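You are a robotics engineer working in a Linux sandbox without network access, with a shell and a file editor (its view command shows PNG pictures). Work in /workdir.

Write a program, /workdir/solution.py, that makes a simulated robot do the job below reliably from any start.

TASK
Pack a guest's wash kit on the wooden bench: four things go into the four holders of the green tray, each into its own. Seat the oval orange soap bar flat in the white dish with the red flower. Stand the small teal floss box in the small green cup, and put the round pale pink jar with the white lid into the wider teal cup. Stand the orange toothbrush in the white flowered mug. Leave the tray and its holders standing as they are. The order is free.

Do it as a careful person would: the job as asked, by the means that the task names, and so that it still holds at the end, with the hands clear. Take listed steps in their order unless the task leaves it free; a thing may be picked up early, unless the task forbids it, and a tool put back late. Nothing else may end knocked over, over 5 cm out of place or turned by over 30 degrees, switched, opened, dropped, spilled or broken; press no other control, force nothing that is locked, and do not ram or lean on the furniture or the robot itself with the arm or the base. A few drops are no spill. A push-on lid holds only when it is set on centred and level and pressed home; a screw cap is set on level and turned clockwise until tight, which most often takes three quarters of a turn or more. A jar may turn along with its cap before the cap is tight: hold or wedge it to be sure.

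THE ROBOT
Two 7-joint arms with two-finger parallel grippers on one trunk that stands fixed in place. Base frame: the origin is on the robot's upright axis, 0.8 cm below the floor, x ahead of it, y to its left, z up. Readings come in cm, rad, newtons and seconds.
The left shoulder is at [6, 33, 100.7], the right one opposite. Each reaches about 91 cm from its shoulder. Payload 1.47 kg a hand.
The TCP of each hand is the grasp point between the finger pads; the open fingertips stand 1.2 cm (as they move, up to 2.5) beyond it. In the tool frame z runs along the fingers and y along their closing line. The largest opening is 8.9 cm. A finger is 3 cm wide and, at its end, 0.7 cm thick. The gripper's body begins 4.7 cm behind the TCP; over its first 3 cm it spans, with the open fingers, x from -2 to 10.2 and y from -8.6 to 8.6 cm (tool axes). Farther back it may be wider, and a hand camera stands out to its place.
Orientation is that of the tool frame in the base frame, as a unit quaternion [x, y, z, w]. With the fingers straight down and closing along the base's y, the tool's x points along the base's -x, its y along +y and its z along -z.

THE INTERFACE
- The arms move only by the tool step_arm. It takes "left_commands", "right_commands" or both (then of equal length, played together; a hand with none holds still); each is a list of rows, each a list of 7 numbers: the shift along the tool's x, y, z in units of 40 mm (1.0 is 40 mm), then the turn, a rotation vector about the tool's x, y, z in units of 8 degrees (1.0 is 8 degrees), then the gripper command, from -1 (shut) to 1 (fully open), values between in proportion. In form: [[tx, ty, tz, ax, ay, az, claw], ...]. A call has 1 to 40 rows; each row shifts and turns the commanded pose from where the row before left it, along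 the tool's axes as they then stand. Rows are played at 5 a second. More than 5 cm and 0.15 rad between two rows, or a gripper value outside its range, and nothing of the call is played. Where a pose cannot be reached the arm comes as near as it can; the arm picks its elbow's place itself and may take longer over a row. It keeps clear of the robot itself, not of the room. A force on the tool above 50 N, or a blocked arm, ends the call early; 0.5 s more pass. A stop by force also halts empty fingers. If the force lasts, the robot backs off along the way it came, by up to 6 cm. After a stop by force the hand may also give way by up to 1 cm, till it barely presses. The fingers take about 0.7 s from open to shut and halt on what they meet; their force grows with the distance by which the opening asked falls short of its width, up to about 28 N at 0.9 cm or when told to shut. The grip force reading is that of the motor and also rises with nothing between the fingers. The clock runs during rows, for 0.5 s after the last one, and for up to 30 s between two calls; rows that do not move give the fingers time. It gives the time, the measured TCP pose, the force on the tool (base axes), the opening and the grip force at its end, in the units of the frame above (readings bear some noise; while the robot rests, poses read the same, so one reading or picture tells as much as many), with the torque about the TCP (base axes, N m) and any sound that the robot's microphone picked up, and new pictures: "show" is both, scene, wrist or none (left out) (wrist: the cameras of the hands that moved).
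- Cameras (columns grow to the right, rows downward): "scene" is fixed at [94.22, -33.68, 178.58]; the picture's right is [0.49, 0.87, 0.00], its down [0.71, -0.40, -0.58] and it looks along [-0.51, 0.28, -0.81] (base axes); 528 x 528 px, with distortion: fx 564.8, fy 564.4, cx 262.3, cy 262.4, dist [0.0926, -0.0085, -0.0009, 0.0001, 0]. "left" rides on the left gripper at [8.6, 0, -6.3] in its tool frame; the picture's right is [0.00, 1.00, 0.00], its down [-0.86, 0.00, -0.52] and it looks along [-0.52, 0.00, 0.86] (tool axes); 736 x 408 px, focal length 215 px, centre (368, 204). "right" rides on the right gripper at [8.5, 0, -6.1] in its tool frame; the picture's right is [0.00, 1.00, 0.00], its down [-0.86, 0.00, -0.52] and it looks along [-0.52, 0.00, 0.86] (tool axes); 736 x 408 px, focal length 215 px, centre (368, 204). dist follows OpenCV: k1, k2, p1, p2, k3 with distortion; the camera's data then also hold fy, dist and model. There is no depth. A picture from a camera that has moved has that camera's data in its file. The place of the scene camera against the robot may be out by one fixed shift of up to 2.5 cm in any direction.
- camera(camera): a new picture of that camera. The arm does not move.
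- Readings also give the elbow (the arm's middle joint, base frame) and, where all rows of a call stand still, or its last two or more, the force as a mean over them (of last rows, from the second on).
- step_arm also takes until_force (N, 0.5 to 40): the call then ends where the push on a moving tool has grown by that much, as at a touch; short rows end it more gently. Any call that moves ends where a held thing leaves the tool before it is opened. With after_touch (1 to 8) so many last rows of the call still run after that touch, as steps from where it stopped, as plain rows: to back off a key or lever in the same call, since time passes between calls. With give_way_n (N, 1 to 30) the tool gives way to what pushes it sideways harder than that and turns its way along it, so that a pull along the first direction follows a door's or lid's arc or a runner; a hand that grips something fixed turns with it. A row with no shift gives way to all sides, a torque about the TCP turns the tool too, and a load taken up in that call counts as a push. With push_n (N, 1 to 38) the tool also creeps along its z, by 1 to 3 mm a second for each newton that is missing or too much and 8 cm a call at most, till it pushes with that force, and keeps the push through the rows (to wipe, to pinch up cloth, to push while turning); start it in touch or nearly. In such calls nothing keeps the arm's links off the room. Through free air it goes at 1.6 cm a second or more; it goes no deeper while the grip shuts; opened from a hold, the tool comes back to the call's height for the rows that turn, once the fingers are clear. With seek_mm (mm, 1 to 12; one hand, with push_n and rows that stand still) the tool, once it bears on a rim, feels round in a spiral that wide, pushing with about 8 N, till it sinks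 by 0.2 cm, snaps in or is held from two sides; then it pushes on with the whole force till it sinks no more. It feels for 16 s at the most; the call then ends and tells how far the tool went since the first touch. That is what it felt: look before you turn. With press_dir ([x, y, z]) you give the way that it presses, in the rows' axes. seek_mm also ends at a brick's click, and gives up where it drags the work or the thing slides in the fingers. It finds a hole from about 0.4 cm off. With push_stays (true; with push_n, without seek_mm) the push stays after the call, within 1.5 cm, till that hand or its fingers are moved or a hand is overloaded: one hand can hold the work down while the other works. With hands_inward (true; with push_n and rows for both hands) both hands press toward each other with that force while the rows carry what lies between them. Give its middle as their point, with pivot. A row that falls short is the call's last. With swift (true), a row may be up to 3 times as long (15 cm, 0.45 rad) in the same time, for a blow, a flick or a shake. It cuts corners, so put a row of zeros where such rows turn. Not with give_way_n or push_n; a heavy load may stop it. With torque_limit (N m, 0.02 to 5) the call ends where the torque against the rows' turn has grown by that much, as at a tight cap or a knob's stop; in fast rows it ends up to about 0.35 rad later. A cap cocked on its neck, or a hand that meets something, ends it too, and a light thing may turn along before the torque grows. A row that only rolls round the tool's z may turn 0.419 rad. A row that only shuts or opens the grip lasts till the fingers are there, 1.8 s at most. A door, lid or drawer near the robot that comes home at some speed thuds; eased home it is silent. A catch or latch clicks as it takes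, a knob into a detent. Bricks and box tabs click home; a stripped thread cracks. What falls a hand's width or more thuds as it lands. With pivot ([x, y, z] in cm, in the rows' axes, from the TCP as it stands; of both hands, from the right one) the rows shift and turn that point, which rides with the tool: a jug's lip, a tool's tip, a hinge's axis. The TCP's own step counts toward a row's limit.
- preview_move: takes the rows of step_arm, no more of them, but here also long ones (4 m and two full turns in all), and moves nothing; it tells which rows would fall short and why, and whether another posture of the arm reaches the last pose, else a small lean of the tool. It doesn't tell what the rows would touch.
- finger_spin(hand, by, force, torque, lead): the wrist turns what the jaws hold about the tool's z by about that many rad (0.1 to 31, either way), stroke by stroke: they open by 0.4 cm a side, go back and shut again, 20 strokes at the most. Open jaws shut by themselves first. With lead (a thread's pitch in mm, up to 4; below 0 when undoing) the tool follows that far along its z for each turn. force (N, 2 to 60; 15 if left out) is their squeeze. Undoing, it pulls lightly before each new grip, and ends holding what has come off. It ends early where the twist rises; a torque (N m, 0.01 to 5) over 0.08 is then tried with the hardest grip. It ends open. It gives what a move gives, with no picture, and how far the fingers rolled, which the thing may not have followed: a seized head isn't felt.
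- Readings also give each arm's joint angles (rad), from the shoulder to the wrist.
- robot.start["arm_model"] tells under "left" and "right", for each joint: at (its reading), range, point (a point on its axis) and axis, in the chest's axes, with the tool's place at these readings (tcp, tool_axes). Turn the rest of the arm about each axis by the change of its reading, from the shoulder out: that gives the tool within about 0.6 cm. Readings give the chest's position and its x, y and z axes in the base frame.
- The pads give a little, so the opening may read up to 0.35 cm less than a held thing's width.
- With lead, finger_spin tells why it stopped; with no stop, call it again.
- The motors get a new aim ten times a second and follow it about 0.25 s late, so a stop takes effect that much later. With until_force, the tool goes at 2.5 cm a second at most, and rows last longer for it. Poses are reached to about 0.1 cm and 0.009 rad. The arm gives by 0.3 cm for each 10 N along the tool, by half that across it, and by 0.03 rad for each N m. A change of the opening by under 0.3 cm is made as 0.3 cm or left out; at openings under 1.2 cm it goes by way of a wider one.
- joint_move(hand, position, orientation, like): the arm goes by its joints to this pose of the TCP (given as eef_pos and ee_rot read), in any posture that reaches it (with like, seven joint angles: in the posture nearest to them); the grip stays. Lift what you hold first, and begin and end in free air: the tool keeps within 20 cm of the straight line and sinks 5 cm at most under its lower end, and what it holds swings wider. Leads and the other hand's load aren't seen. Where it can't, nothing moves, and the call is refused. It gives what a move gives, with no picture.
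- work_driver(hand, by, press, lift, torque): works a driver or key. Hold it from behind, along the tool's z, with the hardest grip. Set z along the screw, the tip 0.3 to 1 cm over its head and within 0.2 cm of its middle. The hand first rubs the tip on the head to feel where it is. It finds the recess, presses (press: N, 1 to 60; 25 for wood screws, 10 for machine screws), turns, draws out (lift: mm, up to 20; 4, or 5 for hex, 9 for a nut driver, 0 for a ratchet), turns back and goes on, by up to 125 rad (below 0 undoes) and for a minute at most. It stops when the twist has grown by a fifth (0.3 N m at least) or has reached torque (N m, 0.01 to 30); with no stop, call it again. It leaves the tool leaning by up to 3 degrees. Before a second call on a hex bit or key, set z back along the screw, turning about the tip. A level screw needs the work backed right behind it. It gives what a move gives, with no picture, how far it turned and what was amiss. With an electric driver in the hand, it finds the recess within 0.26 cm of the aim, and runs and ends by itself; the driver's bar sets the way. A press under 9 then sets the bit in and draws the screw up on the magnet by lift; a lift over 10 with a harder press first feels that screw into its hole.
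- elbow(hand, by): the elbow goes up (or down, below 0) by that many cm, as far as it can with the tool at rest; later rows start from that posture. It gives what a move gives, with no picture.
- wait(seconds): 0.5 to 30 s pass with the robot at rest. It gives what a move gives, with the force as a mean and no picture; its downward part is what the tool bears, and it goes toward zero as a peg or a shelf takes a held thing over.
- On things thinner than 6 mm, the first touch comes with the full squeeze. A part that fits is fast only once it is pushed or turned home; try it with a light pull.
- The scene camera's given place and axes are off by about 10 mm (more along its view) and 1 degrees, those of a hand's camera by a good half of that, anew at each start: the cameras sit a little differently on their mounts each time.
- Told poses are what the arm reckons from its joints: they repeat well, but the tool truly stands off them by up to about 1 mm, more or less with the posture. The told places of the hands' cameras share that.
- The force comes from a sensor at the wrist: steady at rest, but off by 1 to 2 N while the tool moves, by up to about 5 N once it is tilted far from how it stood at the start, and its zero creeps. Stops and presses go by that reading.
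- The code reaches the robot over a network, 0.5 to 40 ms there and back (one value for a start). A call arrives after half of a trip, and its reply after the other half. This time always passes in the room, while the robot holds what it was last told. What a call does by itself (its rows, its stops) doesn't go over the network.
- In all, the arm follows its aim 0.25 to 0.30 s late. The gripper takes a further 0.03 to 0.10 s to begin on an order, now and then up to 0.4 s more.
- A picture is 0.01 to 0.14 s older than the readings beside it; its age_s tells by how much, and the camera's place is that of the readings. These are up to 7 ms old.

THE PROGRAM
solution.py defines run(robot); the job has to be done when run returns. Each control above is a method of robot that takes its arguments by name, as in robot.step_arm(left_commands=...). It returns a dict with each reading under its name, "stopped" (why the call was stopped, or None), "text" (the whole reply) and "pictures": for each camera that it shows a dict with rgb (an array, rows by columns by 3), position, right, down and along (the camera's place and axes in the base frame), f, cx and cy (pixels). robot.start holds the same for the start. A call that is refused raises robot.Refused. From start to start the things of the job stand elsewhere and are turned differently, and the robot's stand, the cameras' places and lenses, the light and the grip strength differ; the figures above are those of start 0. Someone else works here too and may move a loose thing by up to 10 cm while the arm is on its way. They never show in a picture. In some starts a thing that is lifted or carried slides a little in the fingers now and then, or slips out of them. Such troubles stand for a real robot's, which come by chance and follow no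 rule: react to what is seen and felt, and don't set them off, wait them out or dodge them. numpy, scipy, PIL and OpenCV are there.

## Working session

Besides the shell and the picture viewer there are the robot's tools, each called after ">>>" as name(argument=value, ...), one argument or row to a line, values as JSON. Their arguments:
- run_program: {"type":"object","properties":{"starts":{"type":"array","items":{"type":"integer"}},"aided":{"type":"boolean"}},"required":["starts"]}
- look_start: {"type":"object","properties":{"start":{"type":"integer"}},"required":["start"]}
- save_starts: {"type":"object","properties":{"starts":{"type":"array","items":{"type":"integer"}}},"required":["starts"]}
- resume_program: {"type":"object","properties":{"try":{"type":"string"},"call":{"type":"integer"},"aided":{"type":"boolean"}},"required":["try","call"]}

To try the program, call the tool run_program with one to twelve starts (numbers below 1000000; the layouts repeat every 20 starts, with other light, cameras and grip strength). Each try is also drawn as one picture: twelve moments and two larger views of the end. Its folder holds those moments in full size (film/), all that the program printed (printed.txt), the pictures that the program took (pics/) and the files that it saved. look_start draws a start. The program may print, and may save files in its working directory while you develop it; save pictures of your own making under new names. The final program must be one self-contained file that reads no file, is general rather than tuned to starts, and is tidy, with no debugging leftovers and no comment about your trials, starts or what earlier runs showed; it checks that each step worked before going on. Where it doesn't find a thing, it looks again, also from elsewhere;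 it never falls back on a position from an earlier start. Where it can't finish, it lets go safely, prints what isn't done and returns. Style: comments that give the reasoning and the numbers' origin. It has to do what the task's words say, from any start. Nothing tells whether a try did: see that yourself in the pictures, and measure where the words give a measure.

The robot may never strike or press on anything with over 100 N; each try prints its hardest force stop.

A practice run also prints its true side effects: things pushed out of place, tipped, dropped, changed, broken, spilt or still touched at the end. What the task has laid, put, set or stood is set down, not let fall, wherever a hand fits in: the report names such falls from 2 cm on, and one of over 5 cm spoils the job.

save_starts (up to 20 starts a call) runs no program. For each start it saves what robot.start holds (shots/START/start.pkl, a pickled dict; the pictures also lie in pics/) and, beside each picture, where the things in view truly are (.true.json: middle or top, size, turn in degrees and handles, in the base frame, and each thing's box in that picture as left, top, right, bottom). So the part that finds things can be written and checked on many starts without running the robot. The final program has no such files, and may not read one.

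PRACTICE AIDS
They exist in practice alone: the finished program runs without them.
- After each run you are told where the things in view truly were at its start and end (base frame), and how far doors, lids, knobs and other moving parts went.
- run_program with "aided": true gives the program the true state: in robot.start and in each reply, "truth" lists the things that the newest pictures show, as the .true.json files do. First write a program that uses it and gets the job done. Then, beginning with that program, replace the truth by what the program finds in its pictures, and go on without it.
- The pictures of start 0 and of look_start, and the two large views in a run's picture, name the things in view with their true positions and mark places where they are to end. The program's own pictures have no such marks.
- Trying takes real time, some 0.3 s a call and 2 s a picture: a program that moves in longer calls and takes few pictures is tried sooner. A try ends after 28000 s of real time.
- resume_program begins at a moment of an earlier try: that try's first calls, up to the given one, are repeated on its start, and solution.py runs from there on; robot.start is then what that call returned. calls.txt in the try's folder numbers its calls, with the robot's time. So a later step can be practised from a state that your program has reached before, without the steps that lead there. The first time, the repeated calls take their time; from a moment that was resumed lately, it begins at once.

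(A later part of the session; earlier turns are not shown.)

View /workdir/view/scenes0.png

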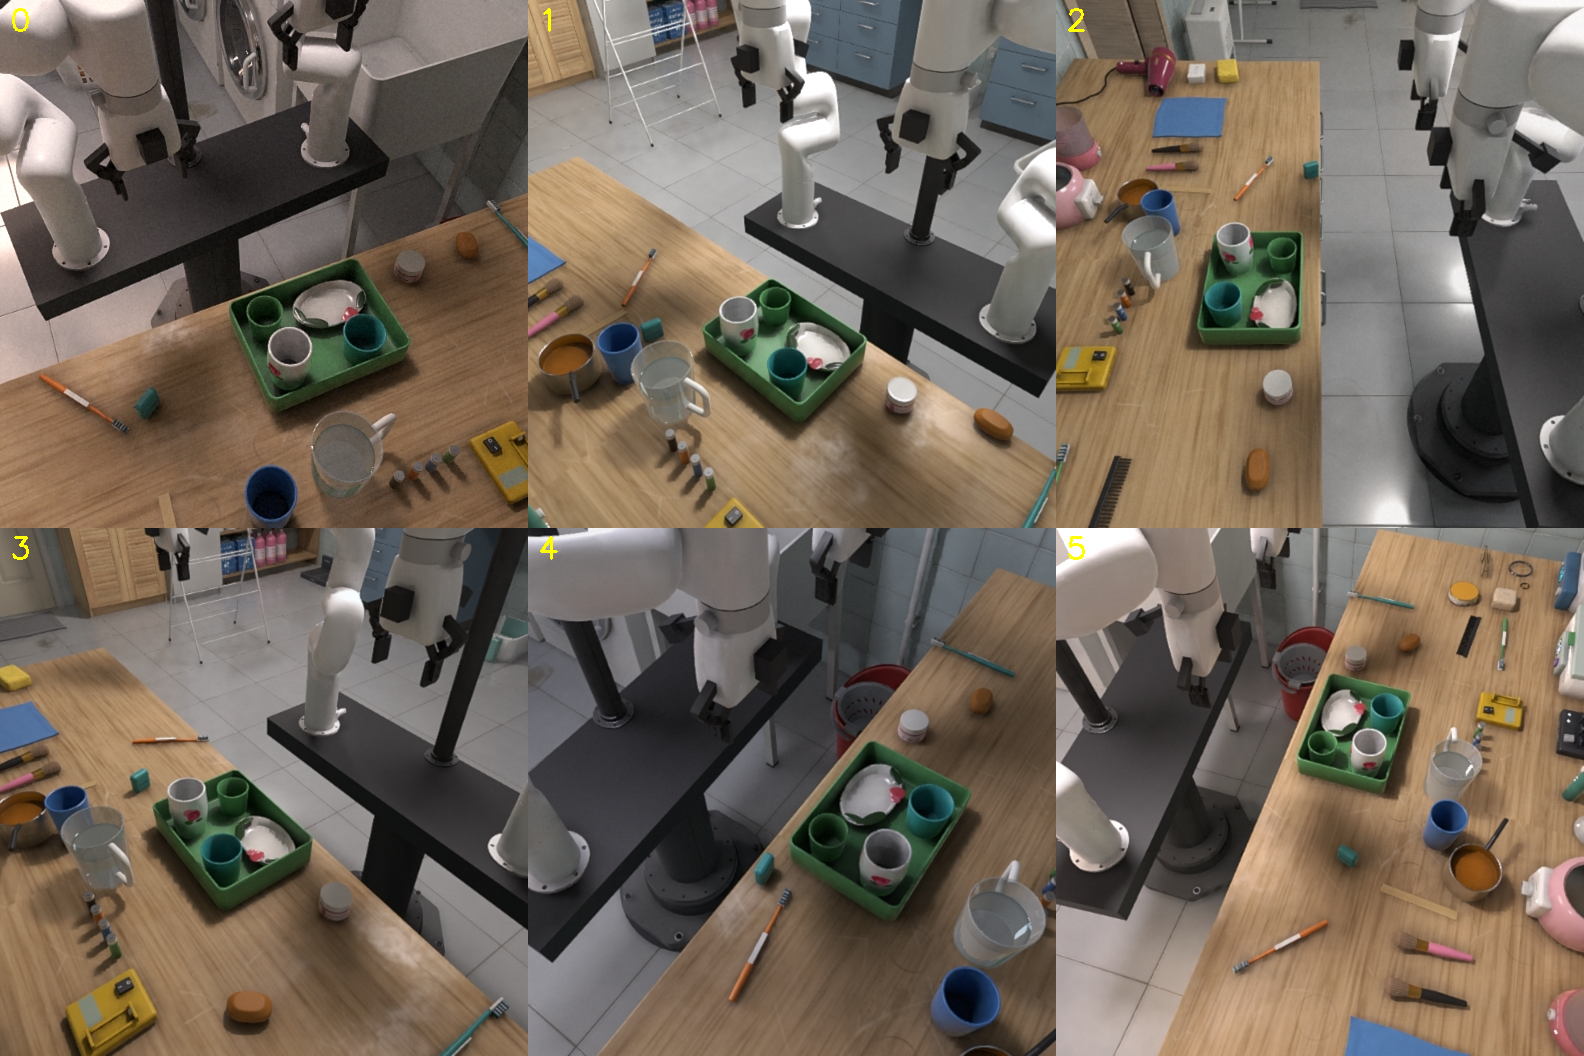

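View /workdir/view/scenes1.png

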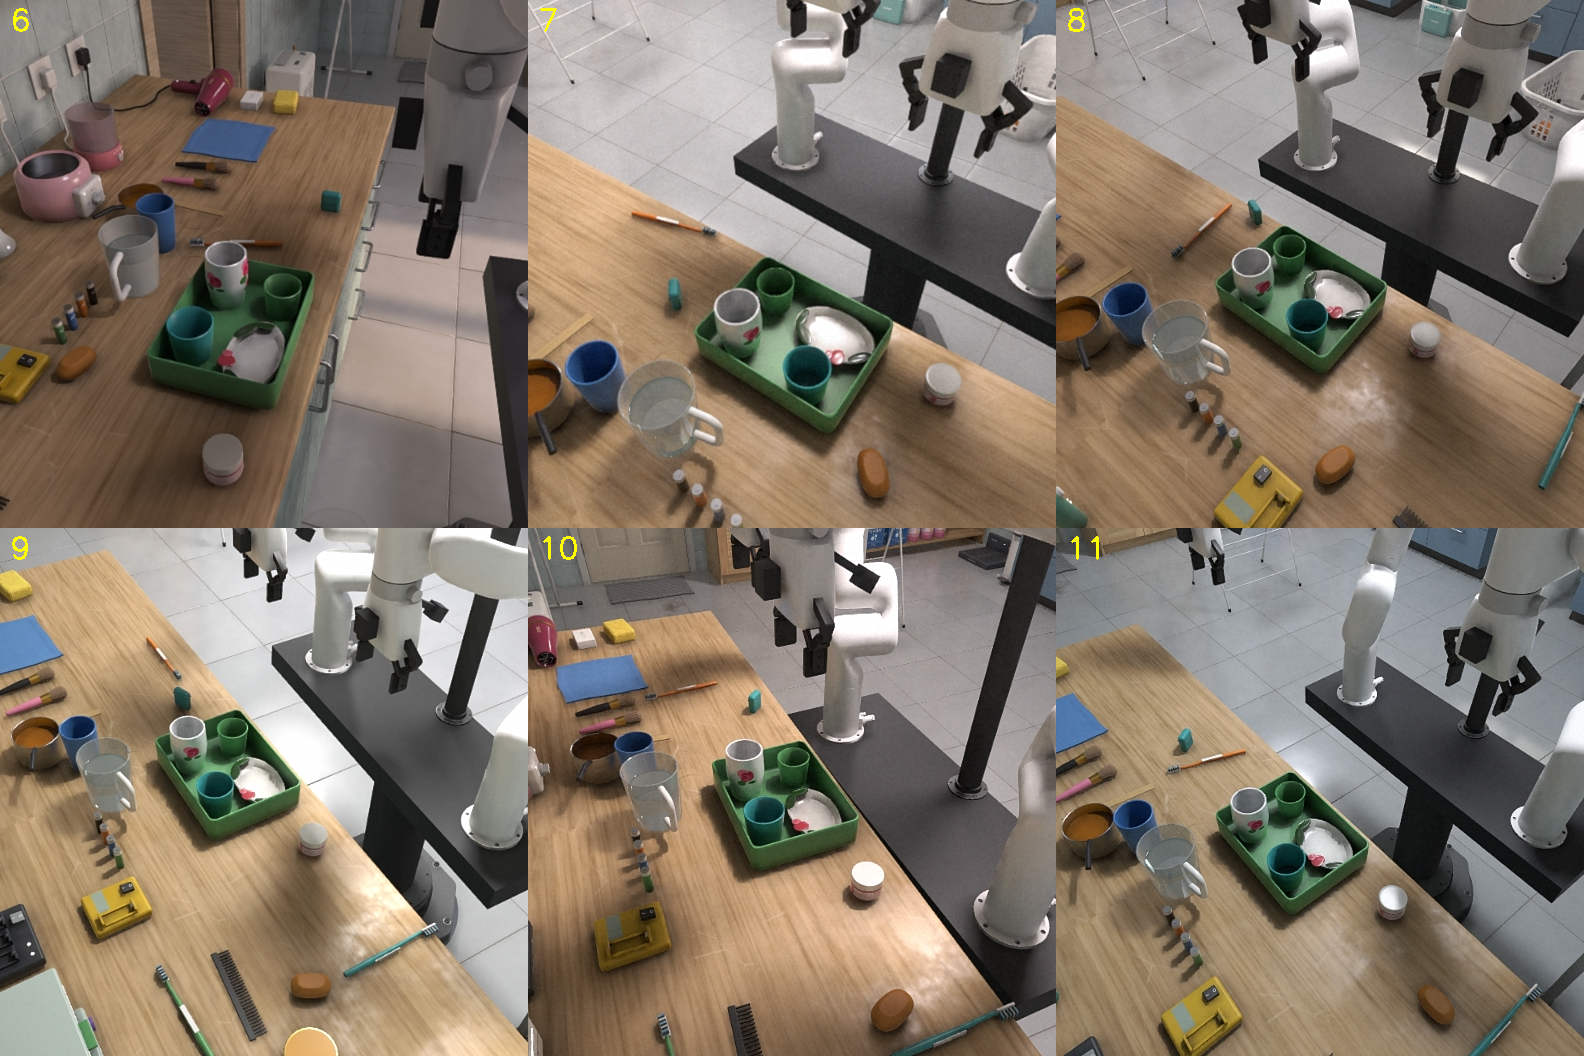

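View /workdir/view/scenes2.png

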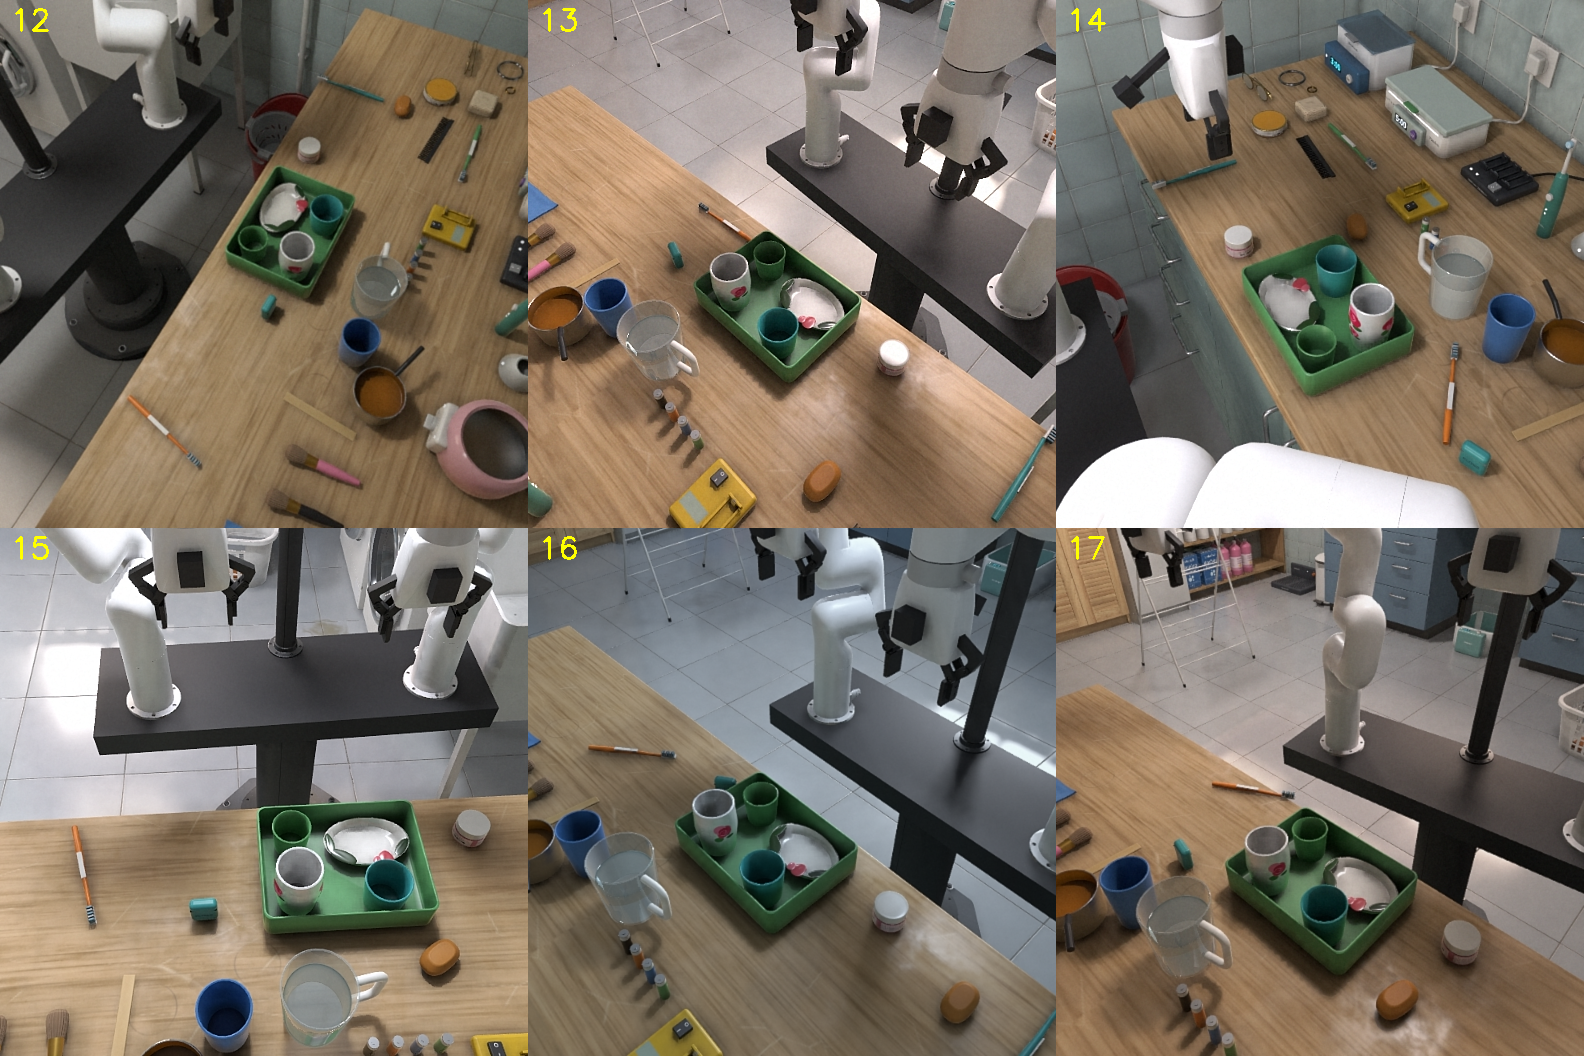

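```bash
cd /workdir && python3 -c "
import json,pickle
for i in range(20):
    d={}
    for c in ['scene','left','right']:
        for t in json.load(open(f'shots/{i}/pics/000_{c}.true.json'))['things']:
            d[t['name']+('' if 'centre' in t else ' GOAL')]=t
    s=pickle.load(open(f'shots/{i}/start.pkl','rb'))
    print('---',i,s['left_eef_pos'],s['right_eef_pos'],s['pictures']['scene']['position'],s['pictures']['scene']['f'],s['pictures']['left']['f'],s['pictures']['right']['f'],s['chest position'])
    for k in sorted(d):
        t=d[k]
        if 'GOAL' in k and i>2: continue
        if 'lid' in k and i>2: continue
        print('  ',k,t.get('centre',t.get('top')),t['size'],t['yaw'],t.get('tilt'),t.get('foot_top_z'))
"
```

```text
--- 0 [30.21, 10.58, 125.38] [33.52, -20.26, 115.51] [ 94.22 -33.68 178.58] 564.8 215.2 215.2 [-0.02, -0.0, 100.72]
   dental floss box [54.7, -34.1, 89.2] [4.2, 1.8, 4.8] 118.0 0 [86.8, 91.6]
   dosing cup [50.9, -10.0, 90.2] [6.4, 6.1, 6.0] -96.0 0 [87.2, 93.2]
   dosing cup GOAL [50.9, -10.0, 87.7] [3.6, 3.6] -96.0 None None
   flower dish GOAL [53.1, 2.3, 87.8] [5.5, 8.5] -6.0 None None
   flowered soap dish [53.1, 2.3, 88.4] [9.2, 13.6, 2.3] -6.0 0 [87.2, 89.6]
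   flowered tooth mug [60.8, -11.0, 92.5] [7.4, 7.0, 10.5] -96.0 0 [87.2, 97.7]
   honey soap bar [54.3, 33.8, 88.3] [6.4, 3.9, 3.0] -28.0 0 [86.8, 89.8]
   lip balm jar [53.3, 20.4, 88.7] [5.2, 5.2, 3.7] -96.0 0 [86.8, 90.5]
   lip balm jar lid [53.3, 20.4, 90.2] [5.2, 5.2, 1.4] -96.0 0 [89.5, 90.9]
   mixing cup [63.1, 2.3, 90.7] [7.2, 6.8, 7.0] -96.0 0 [87.2, 94.2]
   peg tray [57.1, -3.1, 89.8] [26.0, 20.0, 6.0] -96.0 0 [86.8, 92.8]
   rose mug GOAL [60.8, -11.0, 87.8] [4.0, 4.0] -96.0 None None
   toothbrush [48.7, -43.3, 87.6] [18.9, 1.2, 1.6] 30.0 0 [86.8, 88.4]
--- 1 [35.17, 17.07, 123.07] [35.91, -15.56, 125.19] [102.05  49.04 167.43] 506.1 215.2 215.2 [-0.0, -0.01, 100.7]
   dental floss box [69.9, -17.3, 89.0] [4.2, 1.8, 4.8] 163.0 0 [86.6, 91.4]
   dosing cup [49.8, -1.9, 90.0] [6.4, 6.1, 6.0] -91.0 0 [87.0, 93.0]
   dosing cup GOAL [49.8, -1.9, 87.5] [3.6, 3.6] -91.0 None None
   flower dish GOAL [51.1, 10.5, 87.6] [5.5, 8.5] -1.0 None None
   flowered soap dish [51.1, 10.5, 88.2] [9.2, 13.6, 2.3] -1.0 0 [87.0, 89.4]
   flowered tooth mug [59.8, -2.2, 92.3] [7.4, 7.0, 10.5] -91.0 0 [87.0, 97.5]
   honey soap bar [44.0, 43.0, 88.1] [6.4, 3.9, 3.0] 90.0 0 [86.6, 89.6]
   lip balm jar [50.0, 28.6, 88.5] [5.2, 5.2, 3.7] -91.0 0 [86.6, 90.3]
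   lip balm jar lid [50.0, 28.6, 90.0] [5.2, 5.2, 1.4] -91.0 0 [89.3, 90.7]
   mixing cup [61.1, 11.3, 90.5] [7.2, 6.8, 7.0] -91.0 0 [87.0, 94.0]
   peg tray [55.5, 5.4, 89.6] [26.0, 20.0, 6.0] -91.0 0 [86.6, 92.6]
   rose mug GOAL [59.8, -2.2, 87.6] [4.0, 4.0] -91.0 None None
   toothbrush [60.8, -34.2, 87.4] [18.9, 1.2, 1.6] -148.0 0 [86.6, 88.2]
--- 2 [35.64, 16.29, 122.67] [36.97, -12.77, 119.57] [ 53.37  69.23 171.62] 477.6 215.2 215.2 [0.0, -0.01, 100.69]
   dental floss box [58.9, -33.2, 88.1] [4.2, 1.8, 4.8] -158.0 0 [85.7, 90.5]
   dosing cup [64.1, -1.7, 89.2] [6.4, 6.1, 6.0] -88.0 0 [86.1, 92.2]
   dosing cup GOAL [64.1, -1.7, 86.6] [3.6, 3.6] -88.0 None None
   flower dish GOAL [64.8, 10.8, 86.7] [5.5, 8.5] 2.0 None None
   honey soap bar [65.0, 42.7, 87.2] [6.4, 3.9, 3.0] 94.0 0 [85.7, 88.7]
   lip balm jar [62.8, 28.8, 87.6] [5.2, 5.2, 3.7] -88.0 0 [85.7, 89.4]
   lip balm jar lid [62.8, 28.8, 89.1] [5.2, 5.2, 1.4] -88.0 0 [88.4, 89.8]
   mixing cup [74.7, 12.1, 89.7] [7.2, 6.8, 7.0] -88.0 0 [86.1, 93.2]
   rose mug GOAL [74.1, -1.4, 86.7] [4.0, 4.0] -88.0 None None
   toothbrush [74.2, -31.6, 86.5] [18.9, 1.2, 1.6] -115.0 0 [85.7, 87.3]
--- 3 [36.0, 15.42, 121.49] [35.63, -59.95, 117.63] [ 94.86  58.74 156.02] 473.2 215.2 215.2 [0.01, -0.01, 100.7]
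   dental floss box [68.2, -22.4, 89.2] [4.2, 1.8, 4.8] -165.0 0 [86.8, 91.6]
   dosing cup [55.8, -4.6, 90.3] [6.4, 6.1, 6.0] -91.0 0 [87.2, 93.3]
   flowered soap dish [56.9, 7.8, 88.4] [9.2, 13.6, 2.3] -1.0 0 [87.2, 89.6]
   honey soap bar [76.9, 31.4, 88.3] [6.4, 3.9, 3.0] -40.0 0 [86.8, 89.8]
   lip balm jar [55.6, 25.9, 88.7] [5.2, 5.2, 3.7] -91.0 0 [86.8, 90.5]
   mixing cup [66.9, 8.8, 90.8] [7.2, 6.8, 7.0] -91.0 0 [87.2, 94.3]
   peg tray [61.4, 2.8, 89.8] [26.0, 20.0, 6.0] -91.0 0 [86.8, 92.8]
   toothbrush [54.5, -34.6, 87.6] [18.9, 1.2, 1.6] 148.0 0 [86.8, 88.4]
--- 4 [36.71, 13.63, 119.56] [37.31, -11.88, 116.01] [ 68.26 -48.28 169.83] 556.9 215.2 215.2 [-0.01, -0.01, 100.68]
   dental floss box [43.6, -18.4, 87.6] [4.2, 1.8, 4.8] 95.0 0 [85.2, 90.0]
   dosing cup [49.6, -8.7, 88.6] [6.4, 6.1, 6.0] -92.0 0 [85.6, 91.6]
   flowered soap dish [51.1, 3.8, 86.7] [9.2, 13.6, 2.3] -2.0 0 [85.6, 87.9]
   flowered tooth mug [59.6, -9.1, 90.8] [7.4, 7.0, 10.5] -92.0 0 [85.6, 96.1]
   honey soap bar [58.4, 35.4, 86.7] [6.4, 3.9, 3.0] 99.0 0 [85.2, 88.2]
   lip balm jar [50.3, 21.8, 87.0] [5.2, 5.2, 3.7] -92.0 0 [85.2, 88.9]
   mixing cup [61.1, 4.4, 89.1] [7.2, 6.8, 7.0] -92.0 0 [85.6, 92.6]
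   peg tray [55.4, -1.4, 88.2] [26.0, 20.0, 6.0] -92.0 0 [85.2, 91.2]
   toothbrush [49.5, -27.8, 86.0] [18.9, 1.2, 1.6] 97.0 0 [85.2, 86.8]
--- 5 [35.49, 16.46, 116.89] [35.19, -17.22, 121.0] [ 63.68 -65.01 179.64] 480.9 215.2 215.2 [0.0, 0.02, 100.7]
   dental floss box [61.5, -28.1, 88.9] [4.2, 1.8, 4.8] -23.0 0 [86.5, 91.3]
   dosing cup [50.9, -5.3, 89.9] [6.4, 6.1, 6.0] -94.0 0 [86.9, 92.9]
   flowered soap dish [52.7, 7.1, 88.1] [9.2, 13.6, 2.3] -4.0 0 [86.9, 89.2]
   flowered tooth mug [60.9, -5.9, 92.2] [7.4, 7.0, 10.5] -94.0 0 [86.9, 97.4]
   honey soap bar [64.9, 34.7, 88.0] [6.4, 3.9, 3.0] 56.0 0 [86.5, 89.5]
   lip balm jar [52.3, 25.2, 88.4] [5.2, 5.2, 3.7] -94.0 0 [86.5, 90.2]
   mixing cup [62.8, 7.5, 90.4] [7.2, 6.8, 7.0] -94.0 0 [86.9, 93.9]
   peg tray [56.9, 1.8, 89.5] [26.0, 20.0, 6.0] -94.0 0 [86.5, 92.5]
   toothbrush [53.4, -47.4, 87.3] [18.9, 1.2, 1.6] -139.0 0 [86.5, 88.1]
--- 6 [37.31, 11.96, 120.46] [35.89, -15.65, 123.06] [ 43.29  61.9  154.5 ] 553.7 215.2 215.2 [0.02, 0.0, 100.7]
   dental floss box [52.5, -39.7, 87.5] [4.2, 1.8, 4.8] 177.0 0 [85.1, 89.9]
   dosing cup [56.3, -6.1, 88.6] [6.4, 6.1, 6.0] -94.0 0 [85.5, 91.6]
   flowered soap dish [58.1, 6.3, 86.7] [9.2, 13.6, 2.3] -4.0 0 [85.5, 87.9]
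   honey soap bar [84.7, 13.3, 86.6] [6.4, 3.9, 3.0] -113.0 0 [85.1, 88.1]
   lip balm jar [57.9, 24.4, 87.0] [5.2, 5.2, 3.7] -94.0 0 [85.1, 88.8]
   mixing cup [68.2, 6.6, 89.1] [7.2, 6.8, 7.0] -94.0 0 [85.5, 92.6]
   peg tray [62.3, 1.0, 88.1] [26.0, 20.0, 6.0] -94.0 0 [85.1, 91.1]
   toothbrush [69.2, -22.8, 85.9] [18.9, 1.2, 1.6] 12.0 0 [85.1, 86.7]
--- 7 [35.27, 16.99, 120.04] [31.26, -7.14, 124.09] [ 94.64  39.29 164.34] 523.0 215.2 215.2 [-0.0, 0.03, 100.7]
   dental floss box [64.3, -13.2, 89.0] [4.2, 1.8, 4.8] -133.0 0 [86.6, 91.4]
   dosing cup [53.5, 0.9, 90.1] [6.4, 6.1, 6.0] -85.0 0 [87.0, 93.1]
   flowered soap dish [53.4, 13.5, 88.2] [9.2, 13.6, 2.3] 5.0 0 [87.0, 89.4]
   flowered tooth mug [63.5, 1.8, 92.3] [7.4, 7.0, 10.5] -85.0 0 [87.0, 97.5]
   honey soap bar [67.7, 30.4, 88.1] [6.4, 3.9, 3.0] -131.0 0 [86.6, 89.6]
   lip balm jar [50.4, 31.3, 88.5] [5.2, 5.2, 3.7] -85.0 0 [86.6, 90.3]
   mixing cup [63.3, 15.3, 90.6] [7.2, 6.8, 7.0] -85.0 0 [87.0, 94.1]
   peg tray [58.3, 8.9, 89.6] [26.0, 20.0, 6.0] -85.0 0 [86.6, 92.6]
   toothbrush [51.4, -28.1, 87.4] [18.9, 1.2, 1.6] 110.0 0 [86.6, 88.2]
--- 8 [34.59, 18.41, 119.07] [35.32, -16.9, 119.93] [ 96.97  38.66 162.87] 488.9 215.2 215.2 [-0.0, -0.01, 100.7]
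   dental floss box [43.9, -19.8, 88.9] [4.2, 1.8, 4.8] 67.0 0 [86.5, 91.3]
   dosing cup [49.7, -4.8, 89.9] [6.4, 6.1, 6.0] -90.0 0 [86.9, 92.9]
   flowered soap dish [50.8, 7.7, 88.0] [9.2, 13.6, 2.3] 0.0 0 [86.9, 89.2]
   flowered tooth mug [59.7, -4.8, 92.1] [7.4, 7.0, 10.5] -90.0 0 [86.9, 97.4]
   honey soap bar [75.8, 25.9, 88.0] [6.4, 3.9, 3.0] 164.0 0 [86.5, 89.5]
   lip balm jar [49.5, 25.7, 88.3] [5.2, 5.2, 3.7] -90.0 0 [86.5, 90.2]
   mixing cup [60.8, 8.6, 90.4] [7.2, 6.8, 7.0] -90.0 0 [86.9, 93.9]
   peg tray [55.3, 2.7, 89.5] [26.0, 20.0, 6.0] -90.0 0 [86.5, 92.5]
   toothbrush [53.5, -26.5, 87.3] [18.9, 1.2, 1.6] 6.0 0 [86.5, 88.1]
--- 9 [32.9, 21.19, 117.35] [36.46, -14.44, 115.43] [ 94.19  94.43 189.56] 698.5 215.2 215.2 [-0.0, -0.0, 100.7]
   dental floss box [53.1, -20.8, 87.8] [4.2, 1.8, 4.8] -68.0 0 [85.4, 90.2]
   dosing cup [49.3, -2.9, 88.8] [6.4, 6.1, 6.0] -88.0 0 [85.8, 91.8]
   flowered soap dish [49.9, 9.7, 87.0] [9.2, 13.6, 2.3] 2.0 0 [85.8, 88.1]
   flowered tooth mug [59.3, -2.5, 91.0] [7.4, 7.0, 10.5] -88.0 0 [85.8, 96.3]
   honey soap bar [62.8, 52.4, 86.9] [6.4, 3.9, 3.0] 155.0 0 [85.4, 88.4]
   lip balm jar [47.7, 27.6, 87.2] [5.2, 5.2, 3.7] -88.0 0 [85.4, 89.1]
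   mixing cup [59.8, 11.0, 89.3] [7.2, 6.8, 7.0] -88.0 0 [85.8, 92.8]
   peg tray [54.5, 4.8, 88.4] [26.0, 20.0, 6.0] -88.0 0 [85.4, 91.4]
   toothbrush [50.4, -38.8, 86.2] [18.9, 1.2, 1.6] 92.0 0 [85.4, 87.0]
--- 10 [37.75, 10.32, 122.54] [33.7, -19.95, 123.4] [ 66.66  74.93 157.69] 537.9 215.2 215.2 [-0.0, -0.0, 100.71]
   battery [64.6, 10.7, 88.0] [1.4, 1.4, 5.0] -91.0 0 [85.4, 90.5]
   dental floss box [29.3, -34.6, 87.8] [4.2, 1.8, 4.8] 43.0 0 [85.4, 90.2]
   dosing cup [31.7, -5.5, 88.9] [6.4, 6.1, 6.0] -91.0 0 [85.8, 91.9]
   flowered soap dish [33.0, 6.9, 87.0] [9.2, 13.6, 2.3] -1.0 0 [85.8, 88.2]
   flowered tooth mug [41.7, -5.8, 91.1] [7.4, 7.0, 10.5] -91.0 0 [85.8, 96.3]
   honey soap bar [39.4, 44.8, 86.9] [6.4, 3.9, 3.0] 16.0 0 [85.4, 88.4]
   lip balm jar [32.0, 25.0, 87.3] [5.2, 5.2, 3.7] -91.0 0 [85.4, 89.1]
   measuring jug [58.9, -3.4, 91.5] [14.6, 10.0, 12.0] -81.0 0 [85.4, 97.5]
   mixing cup [43.1, 7.7, 89.4] [7.2, 6.8, 7.0] -91.0 0 [85.8, 92.9]
   peg tray [37.4, 1.8, 88.4] [26.0, 20.0, 6.0] -91.0 0 [85.4, 91.4]
   rinsing beaker [60.0, -17.7, 90.4] [7.2, 6.8, 10.0] -91.0 0 [85.4, 95.5]
   toothbrush [43.5, -49.7, 86.2] [18.9, 1.2, 1.6] 3.0 0 [85.4, 87.0]
--- 11 [32.53, 21.8, 120.1] [37.85, -57.28, 111.96] [ 94.24  57.3  170.25] 483.9 215.2 215.2 [0.0, 0.01, 100.69]
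   dental floss box [63.4, -31.9, 87.7] [4.2, 1.8, 4.8] -144.0 0 [85.3, 90.1]
   dosing cup [55.3, 0.1, 88.7] [6.4, 6.1, 6.0] -89.0 0 [85.7, 91.7]
   flowered soap dish [56.1, 12.6, 86.9] [9.2, 13.6, 2.3] 1.0 0 [85.7, 88.0]
   honey soap bar [61.0, 47.5, 86.8] [6.4, 3.9, 3.0] 92.0 0 [85.3, 88.3]
   lip balm jar [54.3, 30.6, 87.2] [5.2, 5.2, 3.7] -89.0 0 [85.3, 89.0]
   mixing cup [66.1, 13.7, 89.2] [7.2, 6.8, 7.0] -89.0 0 [85.7, 92.7]
   toothbrush [62.2, -24.4, 86.1] [18.9, 1.2, 1.6] -15.0 0 [85.3, 86.9]
--- 12 [31.09, 23.75, 115.33] [39.34, -55.16, 114.94] [ 87.14 -46.42 189.2 ] 529.6 215.2 215.2 [0.01, -0.01, 100.71]
   dental floss box [65.4, -8.3, 88.1] [4.2, 1.8, 4.8] -87.0 0 [85.7, 90.5]
   dosing cup [55.2, 2.1, 89.1] [6.4, 6.1, 6.0] -85.0 0 [86.1, 92.1]
   flowered soap dish [55.2, 14.7, 87.2] [9.2, 13.6, 2.3] 5.0 0 [86.1, 88.4]
   honey soap bar [65.3, 58.2, 87.2] [6.4, 3.9, 3.0] 105.0 0 [85.7, 88.7]
   lip balm jar [52.2, 32.5, 87.5] [5.2, 5.2, 3.7] -85.0 0 [85.7, 89.4]
   mixing cup [65.0, 16.5, 89.6] [7.2, 6.8, 7.0] -85.0 0 [86.1, 93.1]
   peg tray [60.1, 10.1, 88.7] [26.0, 20.0, 6.0] -85.0 0 [85.7, 91.7]
   toothbrush [61.3, -39.1, 86.5] [18.9, 1.2, 1.6] -9.0 0 [85.7, 87.3]
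--- 13 [32.9, 21.28, 117.12] [31.36, -6.62, 123.61] [ 85.62  50.43 165.39] 483.0 215.2 215.2 [0.01, -0.02, 100.7]
   dental floss box [63.1, -14.7, 88.0] [4.2, 1.8, 4.8] 77.0 0 [85.6, 90.4]
   dosing cup [49.6, 0.0, 89.0] [6.4, 6.1, 6.0] -83.0 0 [86.0, 92.1]
   flowered soap dish [49.1, 12.5, 87.2] [9.2, 13.6, 2.3] 7.0 0 [86.0, 88.4]
   flowered tooth mug [59.5, 1.1, 91.3] [7.4, 7.0, 10.5] -83.0 0 [86.0, 96.5]
   honey soap bar [68.4, 37.3, 87.1] [6.4, 3.9, 3.0] 4.0 0 [85.6, 88.6]
   lip balm jar [45.5, 30.2, 87.5] [5.2, 5.2, 3.7] -83.0 0 [85.6, 89.3]
   mixing cup [58.9, 14.6, 89.5] [7.2, 6.8, 7.0] -83.0 0 [86.0, 93.1]
   peg tray [54.2, 8.0, 88.6] [26.0, 20.0, 6.0] -83.0 0 [85.6, 91.6]
   toothbrush [49.0, -16.6, 86.4] [18.9, 1.2, 1.6] -81.0 0 [85.6, 87.2]
--- 14 [36.21, 14.91, 124.2] [46.12, -65.48, 112.51] [ 14.98 -63.23 180.82] 698.5 215.2 215.2 [0.0, 0.01, 100.69]Traceback (most recent call last):
  File "<string>", line 14, in <module>
    print('  ',k,t.get('centre',t.get('top')),t['size'],t['yaw'],t.get('tilt'),t.get('foot_top_z'))
                                              ~^^^^^^^^
KeyError: 'size'
```

```bash
cd /workdir && python3 -c "
import json,pickle
for i in range(14,20):
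    d={}
    for c in ['scene','left','right']:
        for t in json.load(open(f'shots/{i}/pics/000_{c}.true.json'))['things']:
            d[t['name']+('' if 'centre' in t else ' GOAL')]=t
    s=pickle.load(open(f'shots/{i}/start.pkl','rb'))
    print('---',i,s['left_eef_pos'],s['right_eef_pos'],s['pictures']['scene']['position'],s['pictures']['scene']['f'])
    for k in sorted(d):
        t=d[k]
        if 'size' not in t: print(t); continue
        if 'GOAL' in k or 'lid' in k or 'cup' in k or 'flowered' in k: continue
        print('  ',k,t.get('centre',t.get('top')),t['size'],t['yaw'],t.get('tilt'),t.get('foot_top_z'))
for i in range(20):
    s=pickle.load(open(f'shots/{i}/start.pkl','rb'))
    print(i,s['left_ee_rot'],s['right_ee_rot'],s['left_joint angles'],s['right_joint angles'], s['pictures']['scene']['rgb'].shape, s['pictures']['scene'].get('model'))
"
```

```text
--- 14 [36.21, 14.91, 124.2] [46.12, -65.48, 112.51] [ 14.98 -63.23 180.82] 698.5
{'name': 'cleaning sponge', 'centre': [69.8, -83.2, 87.6], 'corners': [[73.8, -87.1, 87.6], [71.8, -78.0, 87.6], [65.8, -79.2, 87.6], [67.9, -88.5, 87.6]], 'top_z': 89.3, 'box': [250, 240, 310, 274]}
   dental floss box [57.3, -27.5, 88.3] [4.2, 1.8, 4.8] -65.0 0 [85.9, 90.7]
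{'name': 'face cloth', 'centre': [77.7, -59.1, 86.2], 'corners': [[88.0, -68.0, 86.2], [86.5, -48.4, 86.3], [66.7, -49.8, 86.4], [68.2, -69.5, 86.2]], 'top_z': 86.4, 'own_corners': [[66.7, -49.8, 86.4], [68.2, -69.5, 86.2], [88.0, -68.0, 86.2], [86.5, -48.4, 86.3]], 'lies_open': 1.0, 'box': [348, 242, 444, 307]}
   honey soap bar [65.6, 23.6, 87.4] [6.4, 3.9, 3.0] -110.0 0 [85.9, 88.9]
   lip balm jar [43.1, 28.9, 87.8] [5.2, 5.2, 3.7] -88.0 0 [85.9, 89.6]
   peg tray [50.0, 6.1, 88.9] [26.0, 20.0, 6.0] -88.0 0 [85.9, 91.9]
{'name': 'right bench top drawer', 'centre': [58.5, -68.6, 73.5], 'handles': [[37.9, -69.4, 77.4]], 'moves': 'slides', 'axis': [-1.0, -0.04, 0.0], 'now': 0.0, 'shut_open': [0.0, 34.3], 'box': [300, 72, 387, 87]}
   toothbrush [61.4, -15.7, 86.7] [18.9, 1.2, 1.6] 52.0 0 [85.9, 87.5]
--- 15 [37.13, 12.49, 115.65] [33.54, -20.18, 117.73] [105.75 -16.71 172.83] 576.7
   dental floss box [67.1, -22.7, 88.9] [4.2, 1.8, 4.8] 89.0 0 [86.5, 91.3]
   honey soap bar [77.4, 11.4, 88.0] [6.4, 3.9, 3.0] 120.0 0 [86.5, 89.5]
   lip balm jar [56.4, 22.7, 88.3] [5.2, 5.2, 3.7] -92.0 0 [86.5, 90.2]
   peg tray [61.7, -0.5, 89.5] [26.0, 20.0, 6.0] -92.0 0 [86.5, 92.5]
   toothbrush [57.9, -42.0, 87.3] [18.9, 1.2, 1.6] 14.0 0 [86.5, 88.1]
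--- 16 [36.77, 13.45, 119.57] [35.71, -16.06, 123.97] [ 95.8   51.67 165.41] 568.1
   dental floss box [53.0, -14.7, 89.1] [4.2, 1.8, 4.8] 126.0 0 [86.7, 91.5]
   honey soap bar [54.3, 40.6, 88.2] [6.4, 3.9, 3.0] 2.0 0 [86.7, 89.7]
   lip balm jar [50.8, 24.9, 88.5] [5.2, 5.2, 3.7] -89.0 0 [86.7, 90.4]
   peg tray [57.1, 2.0, 89.7] [26.0, 20.0, 6.0] -89.0 0 [86.7, 92.7]
   toothbrush [60.1, -38.2, 87.5] [18.9, 1.2, 1.6] 129.0 0 [86.7, 88.3]
--- 17 [30.55, 9.78, 125.14] [34.17, -61.44, 121.01] [104.7   31.35 154.65] 498.3
   dental floss box [69.2, -24.8, 88.0] [4.2, 1.8, 4.8] -109.0 0 [85.6, 90.4]
   honey soap bar [70.2, 19.2, 87.1] [6.4, 3.9, 3.0] 161.0 0 [85.6, 88.6]
   lip balm jar [57.2, 22.6, 87.4] [5.2, 5.2, 3.7] -97.0 0 [85.6, 89.3]
   toothbrush [46.7, -28.6, 86.4] [18.9, 1.2, 1.6] 111.0 0 [85.6, 87.2]
--- 18 [37.13, 12.54, 123.55] [36.1, -15.14, 118.34] [ 83.71  58.3  172.81] 548.4
   dental floss box [50.3, -43.4, 87.5] [4.2, 1.8, 4.8] -177.0 0 [85.1, 89.9]
   honey soap bar [45.2, 41.9, 86.6] [6.4, 3.9, 3.0] 149.0 0 [85.1, 88.1]
   lip balm jar [50.8, 26.5, 86.9] [5.2, 5.2, 3.7] -89.0 0 [85.1, 88.8]
   peg tray [57.2, 3.6, 88.1] [26.0, 20.0, 6.0] -89.0 0 [85.1, 91.1]
   toothbrush [62.6, -49.1, 85.9] [18.9, 1.2, 1.6] 138.0 0 [85.1, 86.7]
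--- 19 [39.52, 24.07, 115.49] [36.06, -15.24, 125.37] [ 63.2  -68.32 172.  ] 502.3
   dental floss box [49.4, -17.5, 88.2] [4.2, 1.8, 4.8] -37.0 0 [85.8, 90.6]
   honey soap bar [67.0, 41.7, 87.3] [6.4, 3.9, 3.0] -136.0 0 [85.8, 88.8]
   lip balm jar [54.7, 29.0, 87.6] [5.2, 5.2, 3.7] -89.0 0 [85.8, 89.5]
   peg tray [61.2, 6.1, 88.8] [26.0, 20.0, 6.0] -89.0 0 [85.8, 91.8]
   toothbrush [54.7, 54.2, 86.3] [1.6, 1.2, 18.9] -89.0 90 [85.8, 86.9]
0 [0.001, 1.0, 0.0, 0.0] [0.001, 1.0, 0.001, -0.001] [0.707, -0.298, 0.03, 1.492, 0.009, 1.95, -2.407] [1.11, -0.613, -0.419, 1.981, -0.237, 1.728, -2.417] (528, 528, 3) radial
1 [0.001, 1.0, 0.001, -0.001] [0.0, 1.0, 0.0, 0.0] [0.648, -0.337, -0.103, 1.6, -0.037, 1.878, -2.604] [1.206, -0.298, -0.485, 1.454, -0.148, 1.95, -2.459] (528, 528, 3) radial
2 [0.0, 1.0, 0.0, 0.0] [0.0, 1.0, -0.001, 0.0] [0.635, -0.321, -0.086, 1.6, -0.028, 1.861, -2.597] [1.005, -0.291, -0.325, 1.656, -0.094, 1.763, -2.468] (528, 528, 3) radial
3 [0.0, 1.0, 0.0, -0.002] [0.002, 1.0, 0.0, 0.001] [1.073, -0.349, -0.387, 1.632, -0.133, 1.834, -2.468] [-0.599, -0.201, -0.117, 1.648, -0.023, 1.691, 2.429] (528, 528, 3) radial
4 [0.0, 1.0, 0.0, 0.001] [0.0, 1.0, 0.0, 0.0] [1.143, -0.335, -0.429, 1.677, -0.14, 1.768, -2.435] [0.991, -0.309, -0.311, 1.782, -0.094, 1.655, -2.456] (528, 528, 3) radial
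5 [0.0, 1.0, 0.0, 0.0] [0.0, 1.0, 0.001, 0.001] [1.114, -0.463, -0.414, 1.85, -0.182, 1.716, -2.429] [1.236, -0.452, -0.483, 1.696, -0.213, 1.843, -2.407] (528, 528, 3) radial
6 [0.0, 1.0, 0.0, -0.001] [0.0, 1.0, 0.0, 0.0] [0.922, -0.246, -0.26, 1.595, -0.063, 1.785, -2.487] [1.227, -0.351, -0.489, 1.562, -0.171, 1.888, -2.433] (528, 528, 3) radial
7 [-0.001, 1.0, 0.0, 0.0] [0.0, 1.0, -0.001, -0.002] [0.906, -0.401, -0.278, 1.735, -0.11, 1.794, -2.515] [0.712, -0.222, 0.066, 1.466, 0.016, 1.901, -2.36] (528, 528, 3) radial
8 [-0.001, 1.0, 0.0, 0.0] [0.0, 1.0, -0.001, 0.0] [1.253, -0.529, -0.49, 1.799, -0.248, 1.81, -2.379] [1.154, -0.436, -0.436, 1.733, -0.185, 1.806, -2.431] (528, 528, 3) radial
9 [0.001, 1.0, 0.0, 0.0] [0.001, 1.0, 0.0, 0.001] [1.178, -0.642, -0.443, 1.929, -0.267, 1.798, -2.389] [1.052, -0.4, -0.37, 1.862, -0.143, 1.655, -2.443] (528, 528, 3) radial
10 [0.001, 1.0, 0.0, 0.001] [-0.001, 1.0, 0.0, 0.0] [0.674, -0.159, -0.044, 1.456, -0.007, 1.845, -2.515] [1.286, -0.511, -0.496, 1.642, -0.253, 1.946, -2.393] (528, 528, 3) radial
11 [0.0, 1.0, 0.0, 0.0] [0.001, 1.0, 0.0, 0.001] [1.164, -0.613, -0.428, 1.829, -0.251, 1.873, -2.412] [-0.846, -0.253, 0.162, 1.862, 0.042, 1.527, 2.454] (528, 528, 3) radial
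12 [0.002, 1.0, 0.0, -0.001] [0.0, 1.0, 0.0, -0.001] [1.035, -0.733, -0.375, 2.058, -0.253, 1.775, -2.447] [-0.824, -0.23, 0.201, 1.754, 0.044, 1.614, 2.513] (528, 528, 3) radial
13 [0.0, 1.0, 0.0, 0.0] [-0.001, 1.0, -0.001, 0.0] [1.178, -0.646, -0.445, 1.937, -0.269, 1.794, -2.388] [0.721, -0.22, 0.066, 1.48, 0.014, 1.881, -2.353] (528, 528, 3) radial
14 [0.0, 1.0, 0.0, 0.0] [0.0, 1.0, 0.0, 0.0] [1.028, -0.276, -0.361, 1.489, -0.101, 1.911, -2.498] [-0.482, 0.168, -0.229, 1.388, 0.037, 1.592, 2.435] (528, 528, 3) radial
15 [0.0, 1.0, 0.0, 0.0] [0.0, 1.0, 0.0, 0.0] [0.927, -0.325, -0.267, 1.81, -0.084, 1.646, -2.473] [1.23, -0.611, -0.473, 1.89, -0.272, 1.799, -2.372] (528, 528, 3) radial
16 [0.0, 1.0, 0.0, 0.0] [0.0, 1.0, 0.0, 0.0] [0.663, -0.291, -0.073, 1.674, -0.021, 1.758, -2.553] [1.199, -0.342, -0.475, 1.527, -0.162, 1.916, -2.449] (528, 528, 3) radial
17 [0.0, 1.0, 0.0, 0.0] [0.0, 1.0, 0.0, 0.0] [0.714, -0.278, 0.031, 1.482, 0.009, 1.937, -2.393] [-0.63, -0.152, -0.138, 1.494, -0.021, 1.798, 2.372] (528, 528, 3) radial
18 [0.0, 1.0, -0.001, 0.0] [0.0, 1.0, 0.0, 0.0] [0.747, -0.202, -0.133, 1.463, -0.028, 1.878, -2.534] [1.063, -0.389, -0.377, 1.763, -0.141, 1.742, -2.454] (528, 528, 3) radial
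19 [0.0, 1.0, 0.0, -0.001] [0.0, 1.0, 0.0, 0.0] [1.4, -0.627, -0.723, 1.862, -0.405, 1.761, -2.442] [1.218, -0.283, -0.497, 1.433, -0.143, 1.955, -2.459] (528, 528, 3) radial
```

```bash
cd /workdir && python3 -c "
import pickle, numpy as np, cv2
ims=[]
for i in (18,19):
    s=pickle.load(open(f'shots/{i}/start.pkl','rb'))
    ims.append(cv2.resize(np.array(s['pictures']['scene']['rgb'])[:,:,::-1],(736,736),interpolation=cv2.INTER_CUBIC))
s=pickle.load(open(f'shots/10/start.pkl','rb'))
w=[np.array(s['pictures'][c]['rgb'])[:,:,::-1] for c in ('right','left')]
cv2.imwrite('view/a.png',np.vstack([np.hstack(ims),np.hstack(w)]))
"
```

```text
(no output)
```

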